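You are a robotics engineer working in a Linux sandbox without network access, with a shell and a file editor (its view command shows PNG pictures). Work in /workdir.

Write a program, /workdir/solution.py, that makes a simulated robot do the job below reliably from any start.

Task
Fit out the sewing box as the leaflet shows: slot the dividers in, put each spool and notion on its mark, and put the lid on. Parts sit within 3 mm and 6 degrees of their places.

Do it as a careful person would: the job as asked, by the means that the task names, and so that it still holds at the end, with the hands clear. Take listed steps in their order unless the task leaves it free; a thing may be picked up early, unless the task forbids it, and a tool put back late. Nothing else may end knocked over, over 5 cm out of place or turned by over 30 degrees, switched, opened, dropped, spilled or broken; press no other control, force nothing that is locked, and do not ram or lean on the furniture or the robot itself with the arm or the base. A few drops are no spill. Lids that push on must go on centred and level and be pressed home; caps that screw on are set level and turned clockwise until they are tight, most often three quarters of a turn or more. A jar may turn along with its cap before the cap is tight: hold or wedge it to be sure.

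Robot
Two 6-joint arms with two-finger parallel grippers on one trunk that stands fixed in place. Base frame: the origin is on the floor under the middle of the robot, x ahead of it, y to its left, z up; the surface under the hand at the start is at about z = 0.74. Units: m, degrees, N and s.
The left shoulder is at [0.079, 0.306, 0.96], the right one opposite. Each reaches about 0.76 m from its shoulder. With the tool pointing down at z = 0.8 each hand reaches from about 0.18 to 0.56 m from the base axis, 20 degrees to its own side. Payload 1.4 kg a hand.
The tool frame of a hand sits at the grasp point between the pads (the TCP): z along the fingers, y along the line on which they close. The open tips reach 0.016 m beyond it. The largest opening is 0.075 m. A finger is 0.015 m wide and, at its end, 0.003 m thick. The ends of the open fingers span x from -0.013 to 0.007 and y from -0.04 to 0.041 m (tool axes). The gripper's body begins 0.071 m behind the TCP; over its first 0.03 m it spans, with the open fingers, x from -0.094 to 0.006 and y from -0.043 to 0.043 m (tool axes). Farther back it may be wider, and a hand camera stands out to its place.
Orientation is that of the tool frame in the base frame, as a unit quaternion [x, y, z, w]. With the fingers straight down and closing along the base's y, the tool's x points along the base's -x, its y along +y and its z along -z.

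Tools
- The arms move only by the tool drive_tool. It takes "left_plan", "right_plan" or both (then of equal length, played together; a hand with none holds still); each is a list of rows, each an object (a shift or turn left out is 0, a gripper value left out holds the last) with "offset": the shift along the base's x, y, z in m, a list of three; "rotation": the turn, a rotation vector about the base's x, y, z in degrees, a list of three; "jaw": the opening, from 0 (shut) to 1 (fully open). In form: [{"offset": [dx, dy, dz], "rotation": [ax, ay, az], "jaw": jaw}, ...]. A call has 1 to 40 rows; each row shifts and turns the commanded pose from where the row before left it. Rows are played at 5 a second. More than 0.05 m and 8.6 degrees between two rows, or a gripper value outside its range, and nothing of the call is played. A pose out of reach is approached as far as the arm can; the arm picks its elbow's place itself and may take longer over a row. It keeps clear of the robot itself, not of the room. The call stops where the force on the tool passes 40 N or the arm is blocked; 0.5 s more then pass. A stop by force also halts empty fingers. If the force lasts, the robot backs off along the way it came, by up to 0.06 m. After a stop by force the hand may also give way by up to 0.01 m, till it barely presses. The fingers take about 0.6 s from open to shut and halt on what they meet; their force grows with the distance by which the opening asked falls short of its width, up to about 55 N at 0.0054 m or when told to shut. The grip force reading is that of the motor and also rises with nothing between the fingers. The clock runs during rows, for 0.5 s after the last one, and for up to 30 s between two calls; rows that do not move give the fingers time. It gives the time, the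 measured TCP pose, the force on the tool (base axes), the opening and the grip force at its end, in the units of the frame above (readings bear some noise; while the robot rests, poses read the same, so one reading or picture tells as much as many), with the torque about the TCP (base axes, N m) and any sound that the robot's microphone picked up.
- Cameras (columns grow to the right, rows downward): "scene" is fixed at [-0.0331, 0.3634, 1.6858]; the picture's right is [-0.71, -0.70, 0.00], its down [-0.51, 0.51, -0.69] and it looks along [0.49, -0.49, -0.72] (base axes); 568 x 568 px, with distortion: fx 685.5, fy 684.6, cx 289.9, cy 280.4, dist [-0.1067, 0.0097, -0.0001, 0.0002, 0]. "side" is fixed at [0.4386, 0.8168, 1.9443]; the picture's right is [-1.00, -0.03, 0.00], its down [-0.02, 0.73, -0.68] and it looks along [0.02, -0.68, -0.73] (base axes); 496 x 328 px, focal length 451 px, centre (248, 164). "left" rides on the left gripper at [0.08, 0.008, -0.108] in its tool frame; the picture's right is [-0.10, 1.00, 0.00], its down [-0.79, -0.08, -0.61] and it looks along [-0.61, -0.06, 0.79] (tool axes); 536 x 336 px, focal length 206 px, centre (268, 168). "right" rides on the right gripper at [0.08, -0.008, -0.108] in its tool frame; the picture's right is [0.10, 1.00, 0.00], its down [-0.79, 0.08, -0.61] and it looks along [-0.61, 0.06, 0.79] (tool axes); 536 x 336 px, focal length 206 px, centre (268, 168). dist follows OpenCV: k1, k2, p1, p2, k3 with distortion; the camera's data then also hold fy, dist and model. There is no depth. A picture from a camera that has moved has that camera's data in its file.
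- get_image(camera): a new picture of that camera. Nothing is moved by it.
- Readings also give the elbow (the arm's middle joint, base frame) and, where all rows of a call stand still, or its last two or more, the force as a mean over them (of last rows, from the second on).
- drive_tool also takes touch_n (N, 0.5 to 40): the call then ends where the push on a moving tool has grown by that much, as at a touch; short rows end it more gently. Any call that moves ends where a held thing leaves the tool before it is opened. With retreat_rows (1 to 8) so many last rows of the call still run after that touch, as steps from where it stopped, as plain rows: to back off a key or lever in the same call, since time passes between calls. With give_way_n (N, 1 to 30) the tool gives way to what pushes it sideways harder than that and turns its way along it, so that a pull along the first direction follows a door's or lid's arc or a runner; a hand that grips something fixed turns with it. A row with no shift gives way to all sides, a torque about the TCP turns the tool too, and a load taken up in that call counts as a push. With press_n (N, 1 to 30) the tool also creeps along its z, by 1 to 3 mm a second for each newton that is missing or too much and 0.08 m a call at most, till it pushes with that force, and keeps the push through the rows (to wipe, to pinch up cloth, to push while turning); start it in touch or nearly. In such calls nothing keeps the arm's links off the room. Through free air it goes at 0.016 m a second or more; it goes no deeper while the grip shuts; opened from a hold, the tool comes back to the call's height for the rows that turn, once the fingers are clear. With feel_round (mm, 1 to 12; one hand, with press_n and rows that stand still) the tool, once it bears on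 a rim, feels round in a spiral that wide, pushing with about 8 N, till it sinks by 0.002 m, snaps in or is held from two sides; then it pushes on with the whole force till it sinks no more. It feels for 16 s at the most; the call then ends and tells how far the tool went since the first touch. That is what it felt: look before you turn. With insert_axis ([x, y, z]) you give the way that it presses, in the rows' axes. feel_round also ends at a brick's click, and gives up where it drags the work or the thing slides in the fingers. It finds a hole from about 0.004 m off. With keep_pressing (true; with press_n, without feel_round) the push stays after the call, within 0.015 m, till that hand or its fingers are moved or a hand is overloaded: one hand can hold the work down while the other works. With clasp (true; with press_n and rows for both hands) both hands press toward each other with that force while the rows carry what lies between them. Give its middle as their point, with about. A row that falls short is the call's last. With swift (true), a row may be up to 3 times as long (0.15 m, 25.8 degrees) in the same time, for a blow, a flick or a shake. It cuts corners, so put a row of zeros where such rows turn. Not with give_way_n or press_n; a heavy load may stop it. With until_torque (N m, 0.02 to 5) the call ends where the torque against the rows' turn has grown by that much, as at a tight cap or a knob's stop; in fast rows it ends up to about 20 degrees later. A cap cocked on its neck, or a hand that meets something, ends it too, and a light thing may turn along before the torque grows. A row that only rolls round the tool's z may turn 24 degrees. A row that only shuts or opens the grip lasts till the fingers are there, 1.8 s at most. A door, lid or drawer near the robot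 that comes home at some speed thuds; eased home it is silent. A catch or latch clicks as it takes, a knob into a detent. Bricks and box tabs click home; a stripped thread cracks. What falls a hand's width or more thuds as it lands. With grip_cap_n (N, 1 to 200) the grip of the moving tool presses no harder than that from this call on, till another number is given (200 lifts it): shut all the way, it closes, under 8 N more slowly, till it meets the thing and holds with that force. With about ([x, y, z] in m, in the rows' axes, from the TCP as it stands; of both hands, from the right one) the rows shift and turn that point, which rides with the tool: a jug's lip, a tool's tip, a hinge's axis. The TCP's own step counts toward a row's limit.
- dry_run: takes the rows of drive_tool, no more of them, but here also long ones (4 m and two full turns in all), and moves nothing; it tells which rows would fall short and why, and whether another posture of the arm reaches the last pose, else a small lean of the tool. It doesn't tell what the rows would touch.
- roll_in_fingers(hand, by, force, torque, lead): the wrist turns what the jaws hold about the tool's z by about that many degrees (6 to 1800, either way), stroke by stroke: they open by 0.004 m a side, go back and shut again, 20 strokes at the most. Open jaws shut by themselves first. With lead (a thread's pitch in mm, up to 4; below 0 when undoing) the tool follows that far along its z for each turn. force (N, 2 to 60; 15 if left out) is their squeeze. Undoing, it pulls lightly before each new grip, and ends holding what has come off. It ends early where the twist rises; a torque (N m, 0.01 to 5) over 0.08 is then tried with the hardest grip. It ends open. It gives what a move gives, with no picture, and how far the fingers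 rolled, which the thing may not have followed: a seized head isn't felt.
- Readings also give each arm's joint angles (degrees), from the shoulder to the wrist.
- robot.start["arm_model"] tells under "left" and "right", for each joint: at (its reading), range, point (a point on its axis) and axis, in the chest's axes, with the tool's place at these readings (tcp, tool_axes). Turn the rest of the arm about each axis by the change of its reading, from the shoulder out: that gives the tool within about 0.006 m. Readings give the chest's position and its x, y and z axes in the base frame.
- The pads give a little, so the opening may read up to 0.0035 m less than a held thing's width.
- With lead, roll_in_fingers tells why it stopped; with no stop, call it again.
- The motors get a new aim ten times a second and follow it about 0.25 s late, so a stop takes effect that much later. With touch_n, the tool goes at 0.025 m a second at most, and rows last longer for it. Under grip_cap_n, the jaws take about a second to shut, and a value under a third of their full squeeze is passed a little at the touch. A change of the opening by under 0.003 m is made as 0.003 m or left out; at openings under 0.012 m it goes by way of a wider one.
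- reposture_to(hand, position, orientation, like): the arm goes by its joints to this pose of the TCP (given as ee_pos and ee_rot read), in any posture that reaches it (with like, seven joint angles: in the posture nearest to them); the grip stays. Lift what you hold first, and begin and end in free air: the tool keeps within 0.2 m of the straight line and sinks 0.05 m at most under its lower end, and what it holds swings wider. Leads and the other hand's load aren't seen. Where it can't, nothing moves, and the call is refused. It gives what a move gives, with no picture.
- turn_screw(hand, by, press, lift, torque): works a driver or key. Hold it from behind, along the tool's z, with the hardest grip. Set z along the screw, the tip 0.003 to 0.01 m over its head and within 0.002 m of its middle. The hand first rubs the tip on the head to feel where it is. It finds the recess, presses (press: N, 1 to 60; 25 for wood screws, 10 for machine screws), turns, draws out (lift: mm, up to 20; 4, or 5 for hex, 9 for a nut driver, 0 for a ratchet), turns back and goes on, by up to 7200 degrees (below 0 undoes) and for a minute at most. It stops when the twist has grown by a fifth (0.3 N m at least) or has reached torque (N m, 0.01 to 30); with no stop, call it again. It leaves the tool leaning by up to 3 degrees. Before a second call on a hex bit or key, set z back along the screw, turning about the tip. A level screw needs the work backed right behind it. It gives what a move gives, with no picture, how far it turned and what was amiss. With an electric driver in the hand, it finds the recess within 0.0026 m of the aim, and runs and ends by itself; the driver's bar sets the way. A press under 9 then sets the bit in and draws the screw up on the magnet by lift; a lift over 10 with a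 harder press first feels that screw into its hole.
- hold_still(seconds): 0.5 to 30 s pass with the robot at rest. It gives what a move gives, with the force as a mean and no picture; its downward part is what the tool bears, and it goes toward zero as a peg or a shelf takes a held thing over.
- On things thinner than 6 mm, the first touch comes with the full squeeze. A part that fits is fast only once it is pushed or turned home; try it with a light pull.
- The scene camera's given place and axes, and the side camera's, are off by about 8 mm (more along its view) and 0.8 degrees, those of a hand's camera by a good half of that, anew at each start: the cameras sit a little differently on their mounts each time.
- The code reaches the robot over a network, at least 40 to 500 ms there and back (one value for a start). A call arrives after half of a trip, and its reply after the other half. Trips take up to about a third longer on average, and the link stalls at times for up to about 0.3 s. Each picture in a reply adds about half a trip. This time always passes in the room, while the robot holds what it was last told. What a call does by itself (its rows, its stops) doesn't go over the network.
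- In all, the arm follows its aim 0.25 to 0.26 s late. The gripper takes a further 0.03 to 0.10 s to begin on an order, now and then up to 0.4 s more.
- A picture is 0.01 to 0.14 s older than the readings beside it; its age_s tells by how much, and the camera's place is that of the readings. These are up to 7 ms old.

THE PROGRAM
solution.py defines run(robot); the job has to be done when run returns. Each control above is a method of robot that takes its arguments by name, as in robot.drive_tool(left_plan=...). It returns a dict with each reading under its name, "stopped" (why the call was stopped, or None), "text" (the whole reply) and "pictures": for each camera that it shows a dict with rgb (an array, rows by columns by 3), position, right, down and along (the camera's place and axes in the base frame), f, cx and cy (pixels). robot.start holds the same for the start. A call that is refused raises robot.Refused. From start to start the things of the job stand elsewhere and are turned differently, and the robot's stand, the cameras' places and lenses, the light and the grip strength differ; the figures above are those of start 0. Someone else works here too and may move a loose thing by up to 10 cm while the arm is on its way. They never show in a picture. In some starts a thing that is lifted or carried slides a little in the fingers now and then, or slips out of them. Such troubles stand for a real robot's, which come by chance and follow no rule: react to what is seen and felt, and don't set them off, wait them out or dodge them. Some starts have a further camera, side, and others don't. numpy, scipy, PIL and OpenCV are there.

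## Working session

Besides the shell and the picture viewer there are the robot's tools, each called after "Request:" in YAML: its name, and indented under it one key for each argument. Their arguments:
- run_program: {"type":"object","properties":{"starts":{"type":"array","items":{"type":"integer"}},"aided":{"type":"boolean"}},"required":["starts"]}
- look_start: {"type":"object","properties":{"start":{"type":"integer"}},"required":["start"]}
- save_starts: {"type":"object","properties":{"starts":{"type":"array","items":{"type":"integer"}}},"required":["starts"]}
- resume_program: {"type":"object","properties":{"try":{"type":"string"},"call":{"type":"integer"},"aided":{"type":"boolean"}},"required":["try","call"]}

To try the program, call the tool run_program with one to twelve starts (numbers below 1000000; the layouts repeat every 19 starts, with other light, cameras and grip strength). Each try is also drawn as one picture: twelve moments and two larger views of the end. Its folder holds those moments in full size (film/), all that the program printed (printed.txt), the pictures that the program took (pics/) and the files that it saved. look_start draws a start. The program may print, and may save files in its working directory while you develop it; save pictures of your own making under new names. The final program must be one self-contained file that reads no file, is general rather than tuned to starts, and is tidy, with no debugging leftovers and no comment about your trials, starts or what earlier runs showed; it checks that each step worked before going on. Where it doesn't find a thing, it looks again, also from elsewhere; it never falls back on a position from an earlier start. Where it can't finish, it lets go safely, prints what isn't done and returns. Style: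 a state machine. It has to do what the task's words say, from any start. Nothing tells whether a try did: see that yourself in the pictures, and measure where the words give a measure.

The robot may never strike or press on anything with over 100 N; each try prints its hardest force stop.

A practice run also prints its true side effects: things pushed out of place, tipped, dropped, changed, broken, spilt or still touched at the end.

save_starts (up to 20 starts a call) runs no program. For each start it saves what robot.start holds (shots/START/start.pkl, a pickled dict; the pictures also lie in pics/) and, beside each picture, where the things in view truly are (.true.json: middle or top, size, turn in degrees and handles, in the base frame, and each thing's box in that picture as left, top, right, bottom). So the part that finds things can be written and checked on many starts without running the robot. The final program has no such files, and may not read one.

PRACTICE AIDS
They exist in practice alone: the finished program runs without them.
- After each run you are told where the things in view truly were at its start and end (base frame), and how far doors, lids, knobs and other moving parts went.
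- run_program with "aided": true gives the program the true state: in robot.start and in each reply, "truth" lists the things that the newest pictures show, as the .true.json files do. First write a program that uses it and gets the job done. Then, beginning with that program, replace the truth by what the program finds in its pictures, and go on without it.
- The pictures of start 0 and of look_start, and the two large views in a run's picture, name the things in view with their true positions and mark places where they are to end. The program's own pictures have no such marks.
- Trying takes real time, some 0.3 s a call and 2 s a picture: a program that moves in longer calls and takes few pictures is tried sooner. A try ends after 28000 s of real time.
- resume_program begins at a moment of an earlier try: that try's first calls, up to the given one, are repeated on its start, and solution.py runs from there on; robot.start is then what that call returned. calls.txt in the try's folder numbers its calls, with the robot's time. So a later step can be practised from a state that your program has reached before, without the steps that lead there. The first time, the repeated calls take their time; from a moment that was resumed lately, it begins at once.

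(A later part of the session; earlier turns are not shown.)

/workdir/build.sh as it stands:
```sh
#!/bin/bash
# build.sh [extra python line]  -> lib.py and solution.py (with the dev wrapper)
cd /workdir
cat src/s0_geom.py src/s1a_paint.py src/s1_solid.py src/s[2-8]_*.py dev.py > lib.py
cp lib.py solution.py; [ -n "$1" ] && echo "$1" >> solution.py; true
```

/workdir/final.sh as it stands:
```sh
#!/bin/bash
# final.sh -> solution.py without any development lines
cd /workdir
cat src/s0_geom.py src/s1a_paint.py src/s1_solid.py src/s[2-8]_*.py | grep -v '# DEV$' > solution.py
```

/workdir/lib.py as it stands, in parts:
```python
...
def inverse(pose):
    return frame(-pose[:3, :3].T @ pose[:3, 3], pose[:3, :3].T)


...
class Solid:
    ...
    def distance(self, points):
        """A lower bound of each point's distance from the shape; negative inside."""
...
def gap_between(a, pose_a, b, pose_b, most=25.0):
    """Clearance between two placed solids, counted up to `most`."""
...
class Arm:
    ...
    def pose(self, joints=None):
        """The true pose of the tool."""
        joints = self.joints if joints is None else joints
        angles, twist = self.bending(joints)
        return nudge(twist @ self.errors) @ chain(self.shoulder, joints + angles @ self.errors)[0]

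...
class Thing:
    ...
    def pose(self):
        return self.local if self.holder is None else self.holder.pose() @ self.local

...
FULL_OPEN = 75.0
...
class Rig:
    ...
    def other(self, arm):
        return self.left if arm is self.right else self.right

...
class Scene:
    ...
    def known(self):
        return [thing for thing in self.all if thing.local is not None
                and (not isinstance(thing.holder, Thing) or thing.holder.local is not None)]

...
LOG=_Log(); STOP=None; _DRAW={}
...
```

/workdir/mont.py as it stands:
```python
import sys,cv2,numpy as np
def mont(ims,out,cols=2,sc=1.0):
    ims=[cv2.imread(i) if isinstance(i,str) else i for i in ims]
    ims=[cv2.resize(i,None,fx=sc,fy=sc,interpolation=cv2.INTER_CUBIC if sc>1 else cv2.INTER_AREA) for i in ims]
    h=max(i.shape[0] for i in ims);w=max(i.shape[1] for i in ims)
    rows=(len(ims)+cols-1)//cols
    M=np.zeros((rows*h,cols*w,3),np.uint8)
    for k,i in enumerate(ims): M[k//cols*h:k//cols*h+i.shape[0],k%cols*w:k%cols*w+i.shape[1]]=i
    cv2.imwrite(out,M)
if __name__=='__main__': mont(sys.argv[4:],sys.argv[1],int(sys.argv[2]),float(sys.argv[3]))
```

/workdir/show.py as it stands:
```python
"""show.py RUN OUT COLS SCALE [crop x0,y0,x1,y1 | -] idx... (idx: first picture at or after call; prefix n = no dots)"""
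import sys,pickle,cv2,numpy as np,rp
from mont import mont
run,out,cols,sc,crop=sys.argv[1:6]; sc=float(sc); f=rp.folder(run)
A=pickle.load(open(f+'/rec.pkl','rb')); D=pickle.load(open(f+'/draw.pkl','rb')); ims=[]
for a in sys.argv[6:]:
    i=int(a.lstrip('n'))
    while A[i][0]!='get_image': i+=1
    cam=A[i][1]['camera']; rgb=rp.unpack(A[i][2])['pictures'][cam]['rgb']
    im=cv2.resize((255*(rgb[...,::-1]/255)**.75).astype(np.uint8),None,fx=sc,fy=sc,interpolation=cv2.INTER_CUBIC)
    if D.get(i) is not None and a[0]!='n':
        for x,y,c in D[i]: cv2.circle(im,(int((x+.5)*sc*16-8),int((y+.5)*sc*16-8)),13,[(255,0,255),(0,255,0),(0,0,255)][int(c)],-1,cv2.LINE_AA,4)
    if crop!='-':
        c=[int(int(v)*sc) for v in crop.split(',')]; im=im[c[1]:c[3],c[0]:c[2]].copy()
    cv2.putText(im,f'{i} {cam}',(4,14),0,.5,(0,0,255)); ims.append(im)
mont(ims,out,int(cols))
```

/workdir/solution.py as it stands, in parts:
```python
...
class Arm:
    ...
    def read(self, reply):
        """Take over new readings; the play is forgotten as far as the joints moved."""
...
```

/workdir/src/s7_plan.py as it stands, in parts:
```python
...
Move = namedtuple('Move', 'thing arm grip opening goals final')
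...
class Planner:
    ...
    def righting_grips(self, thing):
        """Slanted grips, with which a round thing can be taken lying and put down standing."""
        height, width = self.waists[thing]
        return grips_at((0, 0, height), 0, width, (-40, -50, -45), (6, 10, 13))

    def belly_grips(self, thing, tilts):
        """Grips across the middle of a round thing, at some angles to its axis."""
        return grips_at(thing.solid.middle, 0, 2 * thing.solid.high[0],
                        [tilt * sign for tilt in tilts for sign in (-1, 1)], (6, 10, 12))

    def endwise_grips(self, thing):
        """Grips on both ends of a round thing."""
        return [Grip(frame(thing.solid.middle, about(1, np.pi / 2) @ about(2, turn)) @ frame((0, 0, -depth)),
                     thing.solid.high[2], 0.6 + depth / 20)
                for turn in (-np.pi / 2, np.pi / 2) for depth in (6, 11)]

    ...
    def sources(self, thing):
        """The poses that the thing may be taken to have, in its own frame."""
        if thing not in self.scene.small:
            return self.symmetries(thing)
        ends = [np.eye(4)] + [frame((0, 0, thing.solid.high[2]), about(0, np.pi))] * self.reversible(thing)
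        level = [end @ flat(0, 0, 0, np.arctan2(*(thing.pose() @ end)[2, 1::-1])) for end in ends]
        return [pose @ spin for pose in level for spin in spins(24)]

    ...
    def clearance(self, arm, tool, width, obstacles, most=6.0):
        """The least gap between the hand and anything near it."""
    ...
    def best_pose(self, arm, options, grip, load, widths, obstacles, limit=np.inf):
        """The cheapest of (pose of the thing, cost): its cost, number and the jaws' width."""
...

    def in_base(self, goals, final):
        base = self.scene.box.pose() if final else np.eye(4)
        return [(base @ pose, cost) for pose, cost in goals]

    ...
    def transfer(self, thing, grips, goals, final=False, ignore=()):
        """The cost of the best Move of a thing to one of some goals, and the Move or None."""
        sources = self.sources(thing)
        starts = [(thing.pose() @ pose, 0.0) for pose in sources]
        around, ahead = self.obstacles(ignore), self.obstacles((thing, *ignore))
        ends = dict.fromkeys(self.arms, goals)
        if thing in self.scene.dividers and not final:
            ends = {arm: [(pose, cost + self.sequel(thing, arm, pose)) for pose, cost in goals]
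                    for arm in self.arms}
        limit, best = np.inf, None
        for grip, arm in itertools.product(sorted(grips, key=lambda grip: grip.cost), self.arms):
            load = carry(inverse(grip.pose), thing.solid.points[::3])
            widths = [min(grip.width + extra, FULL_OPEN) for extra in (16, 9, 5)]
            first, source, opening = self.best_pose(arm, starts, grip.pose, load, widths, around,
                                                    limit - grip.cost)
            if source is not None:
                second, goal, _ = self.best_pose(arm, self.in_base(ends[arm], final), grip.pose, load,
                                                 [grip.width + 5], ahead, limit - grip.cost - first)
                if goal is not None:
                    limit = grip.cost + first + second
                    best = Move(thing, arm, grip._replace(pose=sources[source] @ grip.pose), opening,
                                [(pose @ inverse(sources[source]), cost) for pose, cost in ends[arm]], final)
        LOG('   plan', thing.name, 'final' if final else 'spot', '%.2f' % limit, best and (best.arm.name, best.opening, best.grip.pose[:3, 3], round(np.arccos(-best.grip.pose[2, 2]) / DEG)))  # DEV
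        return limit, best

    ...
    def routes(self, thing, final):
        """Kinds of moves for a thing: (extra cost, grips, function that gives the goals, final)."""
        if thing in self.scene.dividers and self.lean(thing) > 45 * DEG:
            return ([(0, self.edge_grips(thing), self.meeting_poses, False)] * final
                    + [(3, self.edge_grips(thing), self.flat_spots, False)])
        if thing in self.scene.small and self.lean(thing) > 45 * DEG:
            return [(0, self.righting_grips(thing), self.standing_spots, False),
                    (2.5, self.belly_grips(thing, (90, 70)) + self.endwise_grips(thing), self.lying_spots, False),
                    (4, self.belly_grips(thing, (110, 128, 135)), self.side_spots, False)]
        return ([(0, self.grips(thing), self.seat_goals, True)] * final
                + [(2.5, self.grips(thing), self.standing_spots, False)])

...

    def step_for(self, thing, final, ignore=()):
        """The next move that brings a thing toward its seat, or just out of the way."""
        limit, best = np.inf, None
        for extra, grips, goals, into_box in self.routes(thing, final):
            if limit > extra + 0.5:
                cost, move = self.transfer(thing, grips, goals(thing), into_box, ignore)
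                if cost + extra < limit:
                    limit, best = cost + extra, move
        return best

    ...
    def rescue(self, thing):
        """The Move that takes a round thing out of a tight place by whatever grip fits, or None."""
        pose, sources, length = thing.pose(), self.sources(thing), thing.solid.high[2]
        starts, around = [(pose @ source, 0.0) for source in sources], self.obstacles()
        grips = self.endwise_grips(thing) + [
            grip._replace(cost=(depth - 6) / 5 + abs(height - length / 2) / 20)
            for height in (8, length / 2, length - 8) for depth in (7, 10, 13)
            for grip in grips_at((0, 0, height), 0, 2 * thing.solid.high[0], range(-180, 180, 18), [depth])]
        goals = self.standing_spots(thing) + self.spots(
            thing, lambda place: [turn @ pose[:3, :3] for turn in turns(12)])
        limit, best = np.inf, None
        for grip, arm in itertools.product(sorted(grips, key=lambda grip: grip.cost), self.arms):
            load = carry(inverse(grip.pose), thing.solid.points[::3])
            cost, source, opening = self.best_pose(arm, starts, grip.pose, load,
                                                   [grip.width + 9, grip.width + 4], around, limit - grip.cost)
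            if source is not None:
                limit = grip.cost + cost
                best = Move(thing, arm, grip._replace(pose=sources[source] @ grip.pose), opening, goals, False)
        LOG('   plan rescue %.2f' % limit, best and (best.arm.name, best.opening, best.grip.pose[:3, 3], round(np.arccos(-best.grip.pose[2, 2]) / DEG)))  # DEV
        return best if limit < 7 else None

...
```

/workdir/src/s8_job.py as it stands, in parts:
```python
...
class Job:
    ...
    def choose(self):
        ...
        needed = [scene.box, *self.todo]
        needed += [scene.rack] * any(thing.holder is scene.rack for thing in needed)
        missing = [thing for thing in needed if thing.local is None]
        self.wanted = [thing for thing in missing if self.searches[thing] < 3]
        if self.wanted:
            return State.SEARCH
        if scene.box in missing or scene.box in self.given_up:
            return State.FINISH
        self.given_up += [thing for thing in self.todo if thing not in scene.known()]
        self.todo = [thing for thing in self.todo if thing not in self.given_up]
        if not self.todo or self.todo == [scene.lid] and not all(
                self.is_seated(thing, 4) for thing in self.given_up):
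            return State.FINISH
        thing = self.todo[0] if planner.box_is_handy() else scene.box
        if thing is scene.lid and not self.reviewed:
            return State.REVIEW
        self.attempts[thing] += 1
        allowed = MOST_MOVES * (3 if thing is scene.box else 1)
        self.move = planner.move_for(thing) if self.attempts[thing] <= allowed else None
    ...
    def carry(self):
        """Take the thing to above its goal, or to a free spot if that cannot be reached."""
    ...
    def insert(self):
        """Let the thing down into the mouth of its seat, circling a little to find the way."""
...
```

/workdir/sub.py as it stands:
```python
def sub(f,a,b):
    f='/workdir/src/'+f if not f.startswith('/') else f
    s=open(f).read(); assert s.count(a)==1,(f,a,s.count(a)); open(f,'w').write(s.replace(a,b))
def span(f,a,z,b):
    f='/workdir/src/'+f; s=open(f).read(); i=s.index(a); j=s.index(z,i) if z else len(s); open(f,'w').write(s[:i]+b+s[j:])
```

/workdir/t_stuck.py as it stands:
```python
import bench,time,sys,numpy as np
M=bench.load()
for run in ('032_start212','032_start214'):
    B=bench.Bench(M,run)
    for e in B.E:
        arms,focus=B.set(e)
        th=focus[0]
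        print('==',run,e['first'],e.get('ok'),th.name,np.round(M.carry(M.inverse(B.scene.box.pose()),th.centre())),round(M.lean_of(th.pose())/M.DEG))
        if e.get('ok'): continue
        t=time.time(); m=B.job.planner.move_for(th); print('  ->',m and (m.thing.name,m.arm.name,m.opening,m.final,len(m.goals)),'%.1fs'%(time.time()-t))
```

View /workdir/v/a.png

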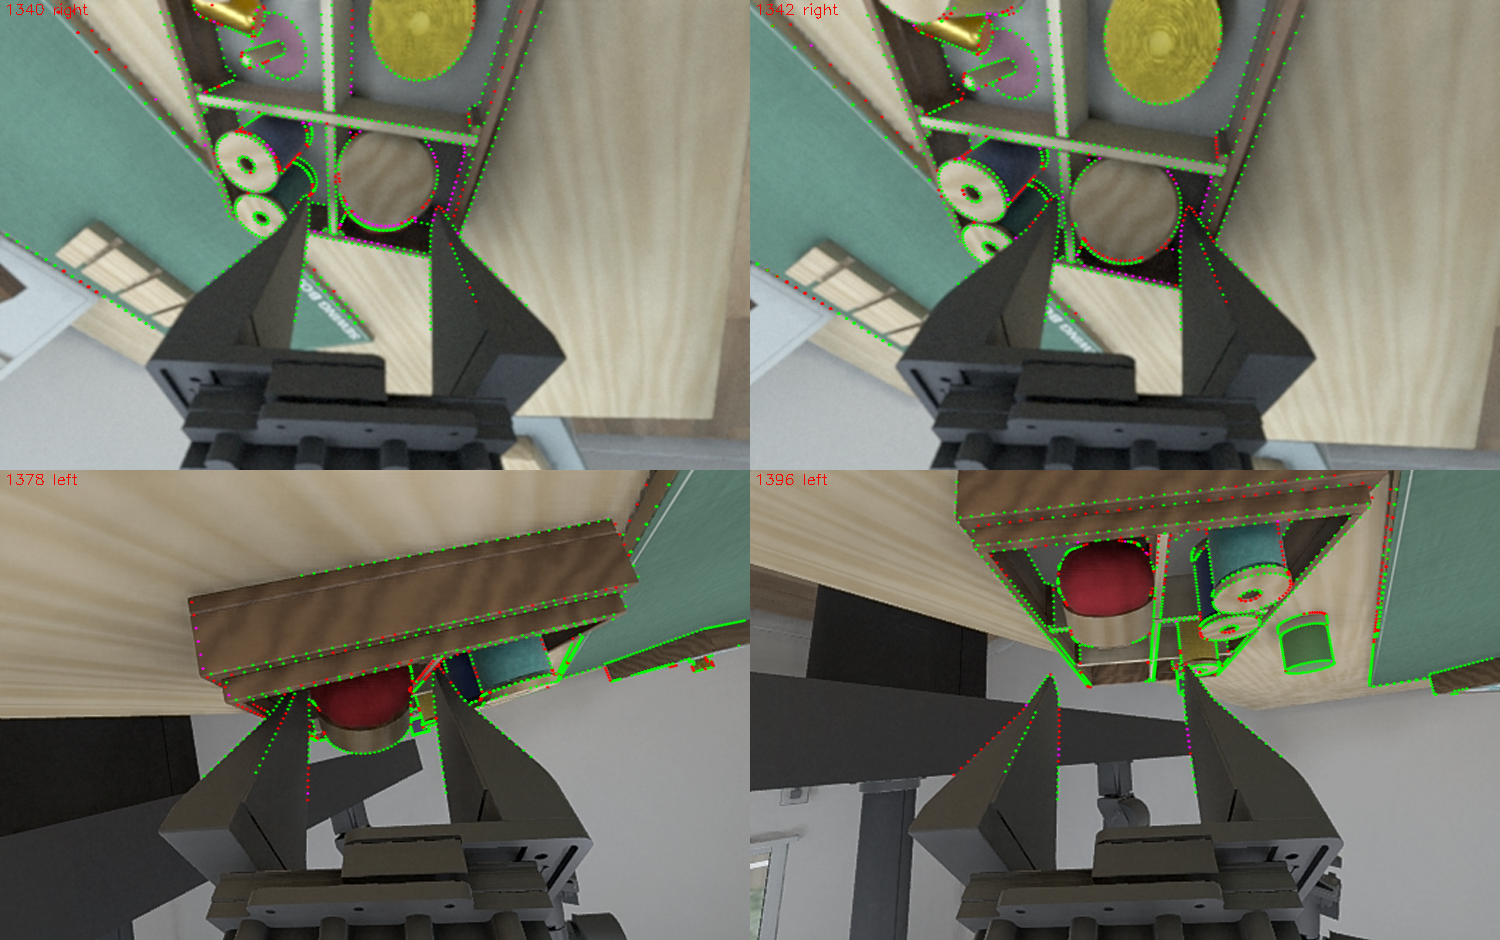

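```bash
cd /workdir; grep -n "bearing\|dragged\|plan drag\|TRUTH thimble\|TRUTH measuring\|DRAG" runs/033_start21[24]/log.txt | cut -c14-170 | grep -v "TRUTH.*" | head -40;  grep "TRUTH thimble\|TRUTH measuring" runs/033_start212/log.txt | uniq | cut -c1-120| head -20; python show.py 033_start212 v/a.png 2 1.4 - 740 770 820 1195
```

```text
t212/log.txt:507:   plan drag 2.47 [ 0. 23.  0.] [354.5 -89.7 763.9] 1.3402254113130638 3.2190948807855086
t212/log.txt:512:[742 t=1666] DRAG thimble
t212/log.txt:513:   bearing [-0.5 -1.   1.8] [ 0.7 -3.   5.8]
t212/log.txt:514:   dragged [-0.5 -1.4  0.2] [3.6 8.6 4.6]
t212/log.txt:530:   plan drag 5.18 [-8.8 21.2  0. ] [357.  -88.3 762.3] 0.0 4.795951151334641
t212/log.txt:535:[772 t=1748] DRAG thimble
t212/log.txt:536:   bearing [0.4 0.  5.9] [0.3 1.9 6.2]
t212/log.txt:537:   dragged [ 2.4 -2.6  2.2] [ 2.8 17.1  1.4]
t212/log.txt:553:   plan drag inf [-16.3  16.3   0. ] [368.3 -93.3 763.9] 0.0 3.825807486882656
t212/log.txt:569:   plan drag 2.59 [-12.  -5.   0.] [364.5 -89.6 763.7] 0.0 1.77889148830762
t212/log.txt:574:[822 t=1897] DRAG thimble
t212/log.txt:575:   bearing [ 0.  -0.2  2.7] [ 1.5 -3.5  6.9]
t212/log.txt:576:   dragged [ 0.6 -0.5  2.7] [-6.3 -9.4  7.7]
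t212/log.txt:592:   plan drag 2.58 [ 5. 12.  0.] [353.3 -90.8 763.2] 1.513021156683692 0.0
t212/log.txt:597:[853 t=1984] DRAG thimble
t212/log.txt:598:   bearing [-0.7  0.1  6.8] [-1.  -4.   8.3]
t212/log.txt:599:   dragged [0.9 0.1 3.5] [8.9 4.7 8.2]
t212/log.txt:615:   plan drag inf [-8.8 21.2  0. ] [354.8 -94.  763.1] 1.6182501847046993 3.7218982164485954
t212/log.txt:1020:   plan drag 0.07 [13.  0.  0.] [272.9 -45.3 765.1] 2.2065188910342926 7.167264426196889
t212/log.txt:1025:[1197 t=2722] DRAG measuring tape
t212/log.txt:1026:   bearing [1.1 1.  7.3] [2.1 2.8 6.2]
t212/log.txt:1027:   dragged [-1.6  0.2  6.1] [4.5 1.6 5.7]
t212/log.txt:1043:   plan drag 0.08 [13.  0.  0.] [273.5 -45.9 765.2] 2.985294355431968 7.997530771920244
t212/log.txt:1048:[1227 t=2810] DRAG measuring tape
t212/log.txt:1049:   bearing [ 0.3 -1.   4.3] [ 0.7 -2.7  6.2]
t212/log.txt:1050:   dragged [-2.   0.5  3.7] [ 5.9 -2.5  5.8]
t214/log.txt:483:   plan drag inf [18.  0.  0.] [187.8  -5.7 758.2] 0.0 8
t214/log.txt:499:   plan drag inf [18.  0.  0.] [187.7  -6.5 758.3] 0.0 8
t214/log.txt:656:   plan drag 0.18 [-9.2  9.2  0. ] [337.9 -72.3 815. ] 0.0 0.694677653775619
t214/log.txt:661:[886 t=1869] DRAG pincushion
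t214/log.txt:662:   bearing [-0.6 -0.2  1.5] [ 2.6 -5.8  4.4]
t214/log.txt:663:   dragged [-0.2 -0.6  0.7] [-1.7  0.7  5.9]
   TRUTH thimble [-4.  48.7 13.9] 95 believed [-4.4 49.1 14.5] 91
   TRUTH thimble [-7.3 50.  13.9] 95 believed [-6.7 50.4 12.8] 91
   TRUTH thimble [-10.7  51.3  13.9] 95 believed [-12.1  51.6  13.2] 97
   TRUTH thimble [-10.7  51.3  13.9] 95 believed [-11.5  51.8  13.3] 96
   TRUTH thimble [-2.4 49.9 13.9] 95 believed [-2.6 48.9 13.8] 91
   TRUTH thimble [-0.4 48.8 13.9] 95 believed [-2.  49.3 13.3] 93
   TRUTH measuring tape [  6.9 -44.2  15.1] 180 believed [  6.8 -43.7  15.3] 2
   TRUTH measuring tape [  6.9 -44.2  15.1] 180 believed [  6.6 -43.   15.8] 1
   TRUTH measuring tape [  5.4 -40.4  15.1] 180 believed [  5.  -40.   15.2] 179
   TRUTH measuring tape [  6.2 -39.8  15.1] 180 believed [  5.3 -39.6  14.1] 178
   TRUTH measuring tape [  7.3 -37.8  15.1] 180 believed [  5.3 -39.6  14.1] 178
   TRUTH measuring tape [  7.3 -37.8  15.1] 180 believed [  7.6 -36.3  14. ] 179
```

View /workdir/v/a.png

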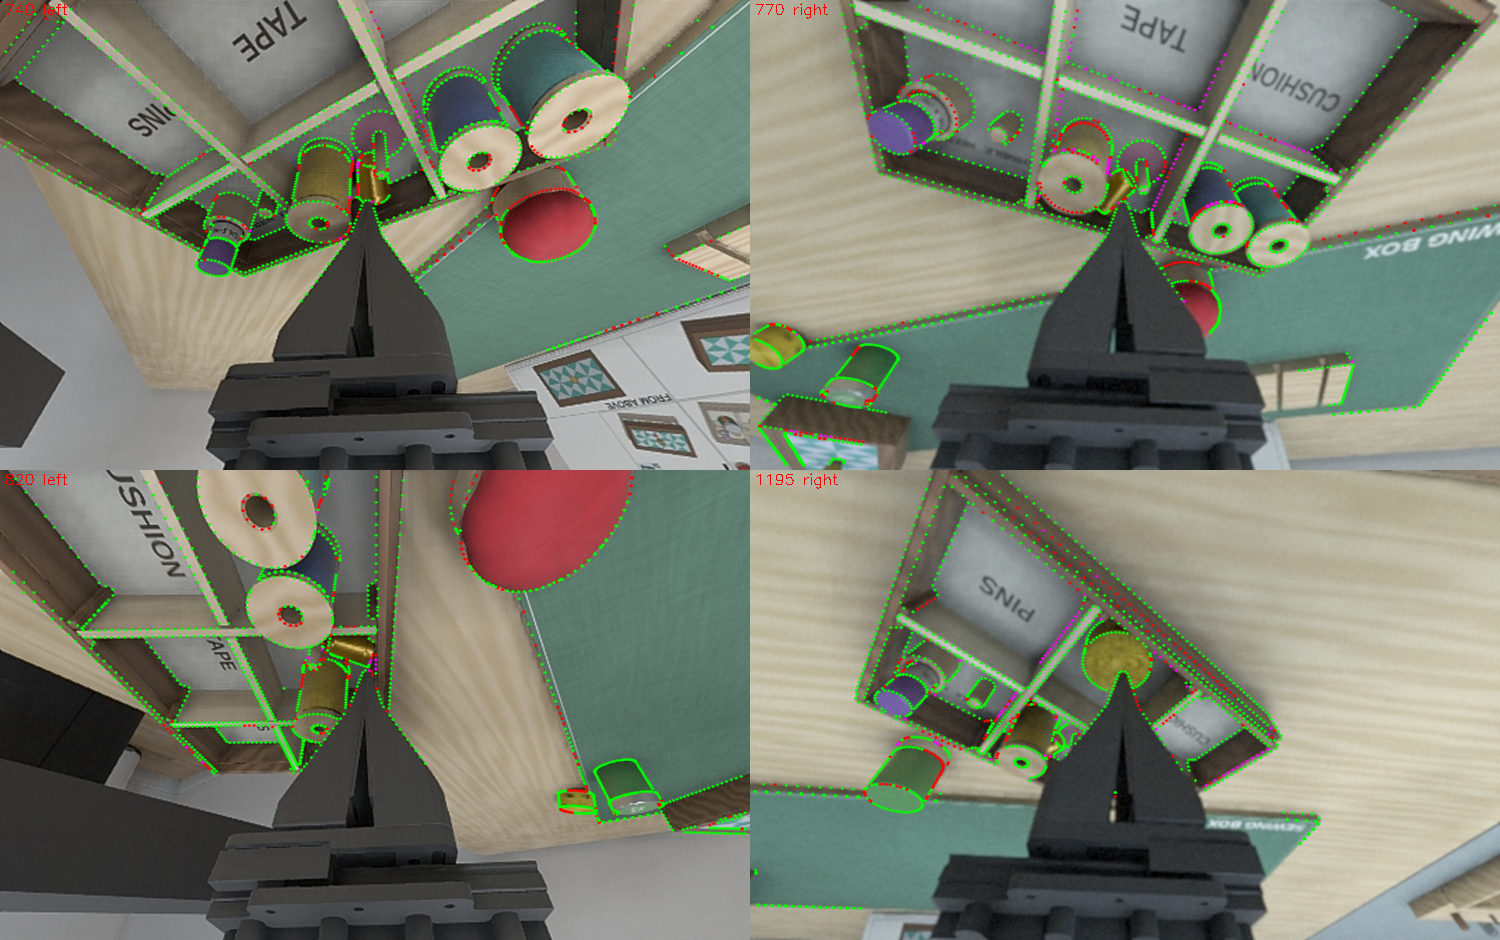

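```bash
cd /workdir; export OMP_NUM_THREADS=1 OPENBLAS_NUM_THREADS=1; cat > /tmp/e.py <<'E'
import sys; sys.path.insert(0,'/workdir')
from sub import *
sub('s7_plan.py','''    def in_base(self, goals, final):''','''    def best_grasp(self, arm, thing, starts, grip, extras, obstacles, limit):
        """Like best_pose, for taking a thing: the fingers must not shut on a wall or divider too."""
        scene, starts = self.scene, list(starts)
        load = carry(inverse(grip.pose), thing.solid.points[::3])
        widths = [min(grip.width + extra, FULL_OPEN) for extra in extras]
        walls = [(wall.solid, wall.pose()) for wall in (scene.box, *scene.dividers)
                 if thing in scene.small and wall in scene.known()]
        while True:
            cost, number, opening = self.best_pose(arm, starts, grip.pose, load, widths, obstacles, limit)
            if number is None or self.clearance(arm, starts[number][0] @ grip.pose,
                                                min(grip.width + 6, opening), walls, 1) > 0:
                return cost, number, opening
            starts[number] = starts[number][0], np.inf

    def in_base(self, goals, final):''')
sub('s7_plan.py','''            load = carry(inverse(grip.pose), thing.solid.points[::3])
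            widths = [min(grip.width + extra, FULL_OPEN) for extra in (16, 9, 5)]
            first, source, opening = self.best_pose(arm, starts, grip.pose, load, widths, around,
                                                    limit - grip.cost)
            if source is not None:
''','''            first, source, opening = self.best_grasp(arm, thing, starts, grip, (16, 9, 5), around,
                                                     limit - grip.cost)
            if source is not None:
                load = carry(inverse(grip.pose), thing.solid.points[::3])
''')
span('s7_plan.py','''            load = carry(inverse(grip.pose), thing.solid.points[::3])
            cost, source, opening = self.best_pose(arm, starts''','''        LOG('   plan rescue''','''            cost, source, opening = self.best_grasp(arm, thing, starts, grip, (9, 4), around,
                                                    limit - grip.cost)
            if source is not None:
                limit, grip = grip.cost + cost, grip._replace(pose=sources[source] @ grip.pose)
                best = Move(thing, arm, grip, opening, goals, False)
''')
sub('s7_plan.py','''                    (2.5, self.belly_grips(thing, (90, 70)) + self.endwise_grips(thing), self.lying_spots, False),
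''','''                    (2.5, across + self.endwise_grips(thing), self.lying_spots, False),
''')
sub('s7_plan.py','''            return [(0, self.righting_grips(thing), self.standing_spots, False),
''','''            across = self.belly_grips(thing, (90, 70))
            return [(0, self.righting_grips(thing), self.standing_spots, False),
''')
sub('s7_plan.py','''    def step_for(self, thing, final, ignore=()):''','''    def is_blocked(self, thing, others):
        """Whether one of some other round things lies in a thing's seat."""
        goal = self.scene.box.pose() @ self.seats[thing].pose
        return any(gap_between(thing.solid, goal, other.solid, other.pose(), 1) == 0 for other in others
                   if other in self.scene.small and other in self.scene.known())

    def step_for(self, thing, final, ignore=()):''')
sub('s8_job.py','''        self.given_up += [thing for thing in self.todo if thing not in scene.known()]
''','''        self.given_up += [thing for thing in self.todo
                          if thing not in scene.known() or planner.is_blocked(thing, self.given_up)]
''')
E
python /tmp/e.py; ./build.sh; time python t_stuck.py | cut -c1-100 | tr '\n' ' ' | sed 's/== /\n/g' | awk 'NR%3==0'; cat t_margin.py | head -30; cat t_plan.py | head -30
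```

```text
032_start212 439 False blue spool [ 89. -30.  21.] 90   -> ('blue spool', 'left', 0, False, 1) 15.0s 
032_start212 563 False needle case [-52.  18.  29.] 37   -> ('needle case', 'right', np.float64(25.4), False, 129) 12.7s 
032_start212 640 False thimble [49. 50. 17.] 31   -> ('thimble', 'right', 0, False, 1) 13.0s 
032_start212 719 True pin tin [ 10. -33.  26.] 86 
032_start212 1322 False measuring tape [-12. -50.  25.] 89   -> ('measuring tape', 'left', 0, False, 1) 17.1s 
032_start212 1399 False pincushion [84. 98. 22.] 168   -> ('pincushion', 'right', np.float64(56.4), False, 133) 22.5s 
032_start214 568 True needle case [75. 52. 30.] 36 
032_start214 674 False thimble [ 48. -16.  14.] 94   -> ('thimble', 'right', 0, False, 1) 8.2s 
from ds import *
import sys,json,glob,re,os
from t_plan import truth
from t_find import NM
def go(run):
    R=rp.Replay(run); S.LOG.rec=S._Rec; job=Job(R); sc=job.scene; rec=[]
    S.LOG.fine=lambda *a: rec.append(a)
    t0=time.time(); job.survey(); T=truth(int(run.split('start')[1])%19); out=[]
    T=[t for n,k,r in R.log for t in r.get('truth') or []][::-1]+T
    off=sc.dividers[0].centre()[:2]-1000*np.array([t['centre'][:2] for t in T if t['name']=='long divider'][0])
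    for th in [sc.box,sc.lid,sc.rack,*sc.small]:
        ts=[t for t in T if th.name.endswith(NM.get(t['name'],'?'))]
        if th is sc.rack: ts=[dict(centre=np.array([t for t in T if t['name']=='long divider'][0]['centre'])+(0,.042,-.002),tilt=0)]
        if not ts: continue
        c=1000*np.array(ts[0]['centre'])+np.r_[off,0]; rad=th.solid.radius+8
        h=[(np.linalg.norm(a[2]-c[:2]),float(a[3]),k) for k,a in enumerate(a for a in rec if a[0]=='   hint' and a[1]==th.name)]
        good=[x for x in h if x[0]<rad]
        tr=[(np.linalg.norm(a[2]-c),a[5],float(a[4])) for a in rec if a[0]=='   ' and a[1]==th.name]
        acc=lambda q:q[1]+.3*min(q[3],1) if q[3]>0 and q[0]>8 else 0
        ok=lambda d,l: d<5 and (abs(l-ts[0]['tilt'])<25 or job.planner.reversible(th) and abs(180-l-ts[0]['tilt'])<25)
        g=max([(q[2]*q[1]**2,acc(q)) for d,q,l in tr if ok(d,l)],default=(0,0)); b=max([q[2]*q[1]**2 for d,q,l in tr if not ok(d,l) and acc(q)>.75],default=0)
        msg=''
        if th.local is None: msg+=' MISSING'
        else:
            e=np.linalg.norm((th.centre()-c)*(1,1,th is not sc.rack))
            if not ok(e,lean_of(th.pose())/DEG): msg+=' WRONG(%.0f,%.0f)'%(e,lean_of(th.pose())/DEG)
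        if not good or good[0][1]<.1 or good[0][2]>1: msg+=' hint%s'%(good and np.round(good[0],2).tolist())
        if g[1]<.85: msg+=' acc%.2f'%g[1]
        if b>.7*g[0]: msg+=' rival%.2f'%(b/max(g[0],1))
        if msg and '-v' in sys.argv: print(th.name,c,ts[0]['tilt'],*[a[2:] for a in rec if a[1]==th.name],sep='\n')
from ds import *
import sys,pickle,os,json,glob
def truth(i):
    T={}
    for f in glob.glob(f'shots/{i}/pics/*.true.json'):
        for t in json.load(open(f))['things']: T[t['name'],tuple(t['centre'])]=t
    return list(T.values())
def scene_of(i,seed=0):
    class R: start=rp.start(i)
    job=Job(R); sc=job.scene; by={KEY[k]:None for k in KEY}; rng=np.random.default_rng(i+seed)
    if seed:
        for a in job.rig.arms: C=sc.belief.cov[a.slot,a.slot]; a.correct(rng.multivariate_normal(np.zeros(len(C)),C))
    m=dict(box=sc.box,long=sc.dividers[0],thimble=sc.thimble,needles=sc.needles,cushion=sc.cushion,tape=sc.tape,tin=sc.tin,lid=sc.lid,board=sc.board,**sc.spools)
    T=truth(i); T.sort(key=lambda t:t['name']!='green project board')
    for t in T:
        k=KEY.get(t['name']); c=1000*np.array(t['centre'])
        if k=='board': sc.board.local=flat(c[0],c[1],TABLE)
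        elif k=='long':
            sc.rack.local=flat(c[0],c[1]+42,748); sc.rack.solid=RACK
            for d,(_,y) in zip(sc.dividers,RACK_ROWS): d.holder=sc.rack; d.local=frame((0,y,4))
        elif k in m:
            R_=about(2,t['yaw']*DEG)@about(1,(t['tilt'] or 0)*DEG)
            if k in('box','lid'): m[k].local=flat(c[0],c[1],round(t['foot_top_z'][0]*1000),t['yaw']*DEG)
            else: m[k].local=frame(c,R_)@frame(-m[k].solid.middle)
    return job
ht=lambda T:'(%.0f,%.0f h%.0f t%.0f)'%(*T[:2,3],np.arctan2(-T[0,1],T[1,1])/DEG,np.arcsin(np.clip(-T[2,0],-1,1))/DEG)
def play(job,full):
    P=job.planner; sc=job.scene; t0=time.time(); out=[]; todo=list(P.seats); n=0
    while todo and n<45:
        if P.box_is_handy(): th=todo[0]
real	4m21.401s
user	4m19.940s
sys	0m0.207s
```

```bash
cd /workdir; export OMP_NUM_THREADS=1 OPENBLAS_NUM_THREADS=1; cat > /tmp/e.py <<'E'
import sys; sys.path.insert(0,'/workdir')
from sub import *
span('s7_plan.py','''        goal = self.scene.box.pose() @ self.seats[thing].pose
        return any(gap_between''','''    def step_for''','''        into_seat = inverse(self.scene.box.pose() @ self.seats[thing].pose)
        return any(thing.solid.distance(carry(into_seat @ other.pose(), other.solid.points)).min() < -3
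                   for other in others if other in self.scene.small and other in self.scene.known())

''')
E
python /tmp/e.py; ./build.sh; for r in runs/0{15,16,17,18,19,20,21,22,23,27,29,31}_*; do [ -f $r/log.txt ] && grep -q FORCED $r/log.txt && continue; [ -f $r/log.txt ] && awk -v r=$(basename $r) '/^\[[0-9]+ t=/{ if($3=="DROPPED") printf "%s: %s %s after %s\n", r,$4,$5,p; p=$3}' $r/log.txt; done
```

```text
015_start1: pin tin after GRASP
015_start1: pin tin after GRASP
015_start5: needle case after GRASP
016_start16: pin tin after SET_DOWN
016_start17: blue spool after GRASP
016_start4: pink spool after GRASP
017_start15: box  after GRASP
019_start46: box  after GRASP
019_start46: pincushion  after GRASP
029_start206: pin tin after CARRY
031_start211: box  after CARRY
031_start211: yellow spool after GRASP
031_start211: pincushion  after GRASP
031_start211: pincushion  after CARRY
031_start212: pincushion  after CARRY
031_start213: blue spool after CARRY
031_start213: thimble  after CARRY
031_start213: thimble  after CARRY
```

```bash
cd /workdir; export OMP_NUM_THREADS=1 OPENBLAS_NUM_THREADS=1; ./final.sh; wc solution.py; awk 'length>110{print FILENAME":"FNR": "length}' solution.py; python -m pyflakes solution.py 2>&1 | head; python - <<'E'
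import ast,re,collections
s=open('/workdir/solution.py').read(); t=ast.parse(s)
names=[n.name for n in ast.walk(t) if isinstance(n,(ast.FunctionDef,ast.ClassDef))]+[x.id for n in t.body if isinstance(n,ast.Assign) for y in n.targets for x in ast.walk(y) if isinstance(x,ast.Name)]
print([n for n in set(names) if len(re.findall(r'\b'+n+r'\b',s))<2])
for f in ast.walk(t):
    if isinstance(f,ast.FunctionDef):
        st={n.id for n in ast.walk(f) if isinstance(n,ast.Name) and isinstance(n.ctx,ast.Store)}|{a.arg for a in f.args.args}; ld={n.id for n in ast.walk(f) if isinstance(n,ast.Name) and isinstance(n.ctx,ast.Load)}
        u=st-ld-{'_','self'}
        if u: print(f.name,u)
E
grep -n "LOG\|wrap(" solution.py; sed -n 1,40p solution.py; ./build.sh
```

```text
  2454  14995 123871 solution.py
python3.13: No module named pyflakes
['survey', 'approach', 'finish', 'insert', 'set_down', 'dropped', 'ease_in', 'check', 'review', 'line_up', 'hand_over', 'choose']
192:LOG_TO_TONE = np.array([[1 / 3, 1, 0], [1 / 3, -1, -1], [1 / 3, 0, 1]])
193:TONE_TO_LOG = np.linalg.inv(LOG_TO_TONE)
197:    return np.log(rgb + 10.0) @ LOG_TO_TONE
774:        logs = tones @ TONE_TO_LOG
807:        change = (tones[1] - tones[0]) @ TONE_TO_LOG
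"""Fit out the sewing box: dividers, spools, notions and lid.

The two hand cameras are matched against solid models of the things.  One
Kalman filter holds the poses of the things together with the errors of the
arms and of the camera mounts, so every picture also refines the calibration.
Lengths are in millimetres and angles in radians unless a name says otherwise.
"""
import copy
import enum
import itertools
from collections import Counter, namedtuple

import cv2
import numpy as np
from scipy.linalg import block_diag
from scipy.spatial import ConvexHull
from scipy.spatial.transform import Rotation

DEG = np.pi / 180
TABLE = 740.0
UP = np.array([0.0, 0.0, 1.0])


# ---------------------------------------------------------------- geometry

def unit(v):
    return v / (np.linalg.norm(v, axis=-1, keepdims=True) + 1e-12)


def about(axis, angle):
    """Rotation matrix about the x (0), y (1) or z (2) axis."""
    i, j = (axis + 1) % 3, (axis + 2) % 3
    m = np.eye(3)
    m[i, i] = m[j, j] = np.cos(angle)
    m[j, i] = np.sin(angle)
    m[i, j] = -m[j, i]
    return m


def frame(place=(0, 0, 0), turn=None):
```

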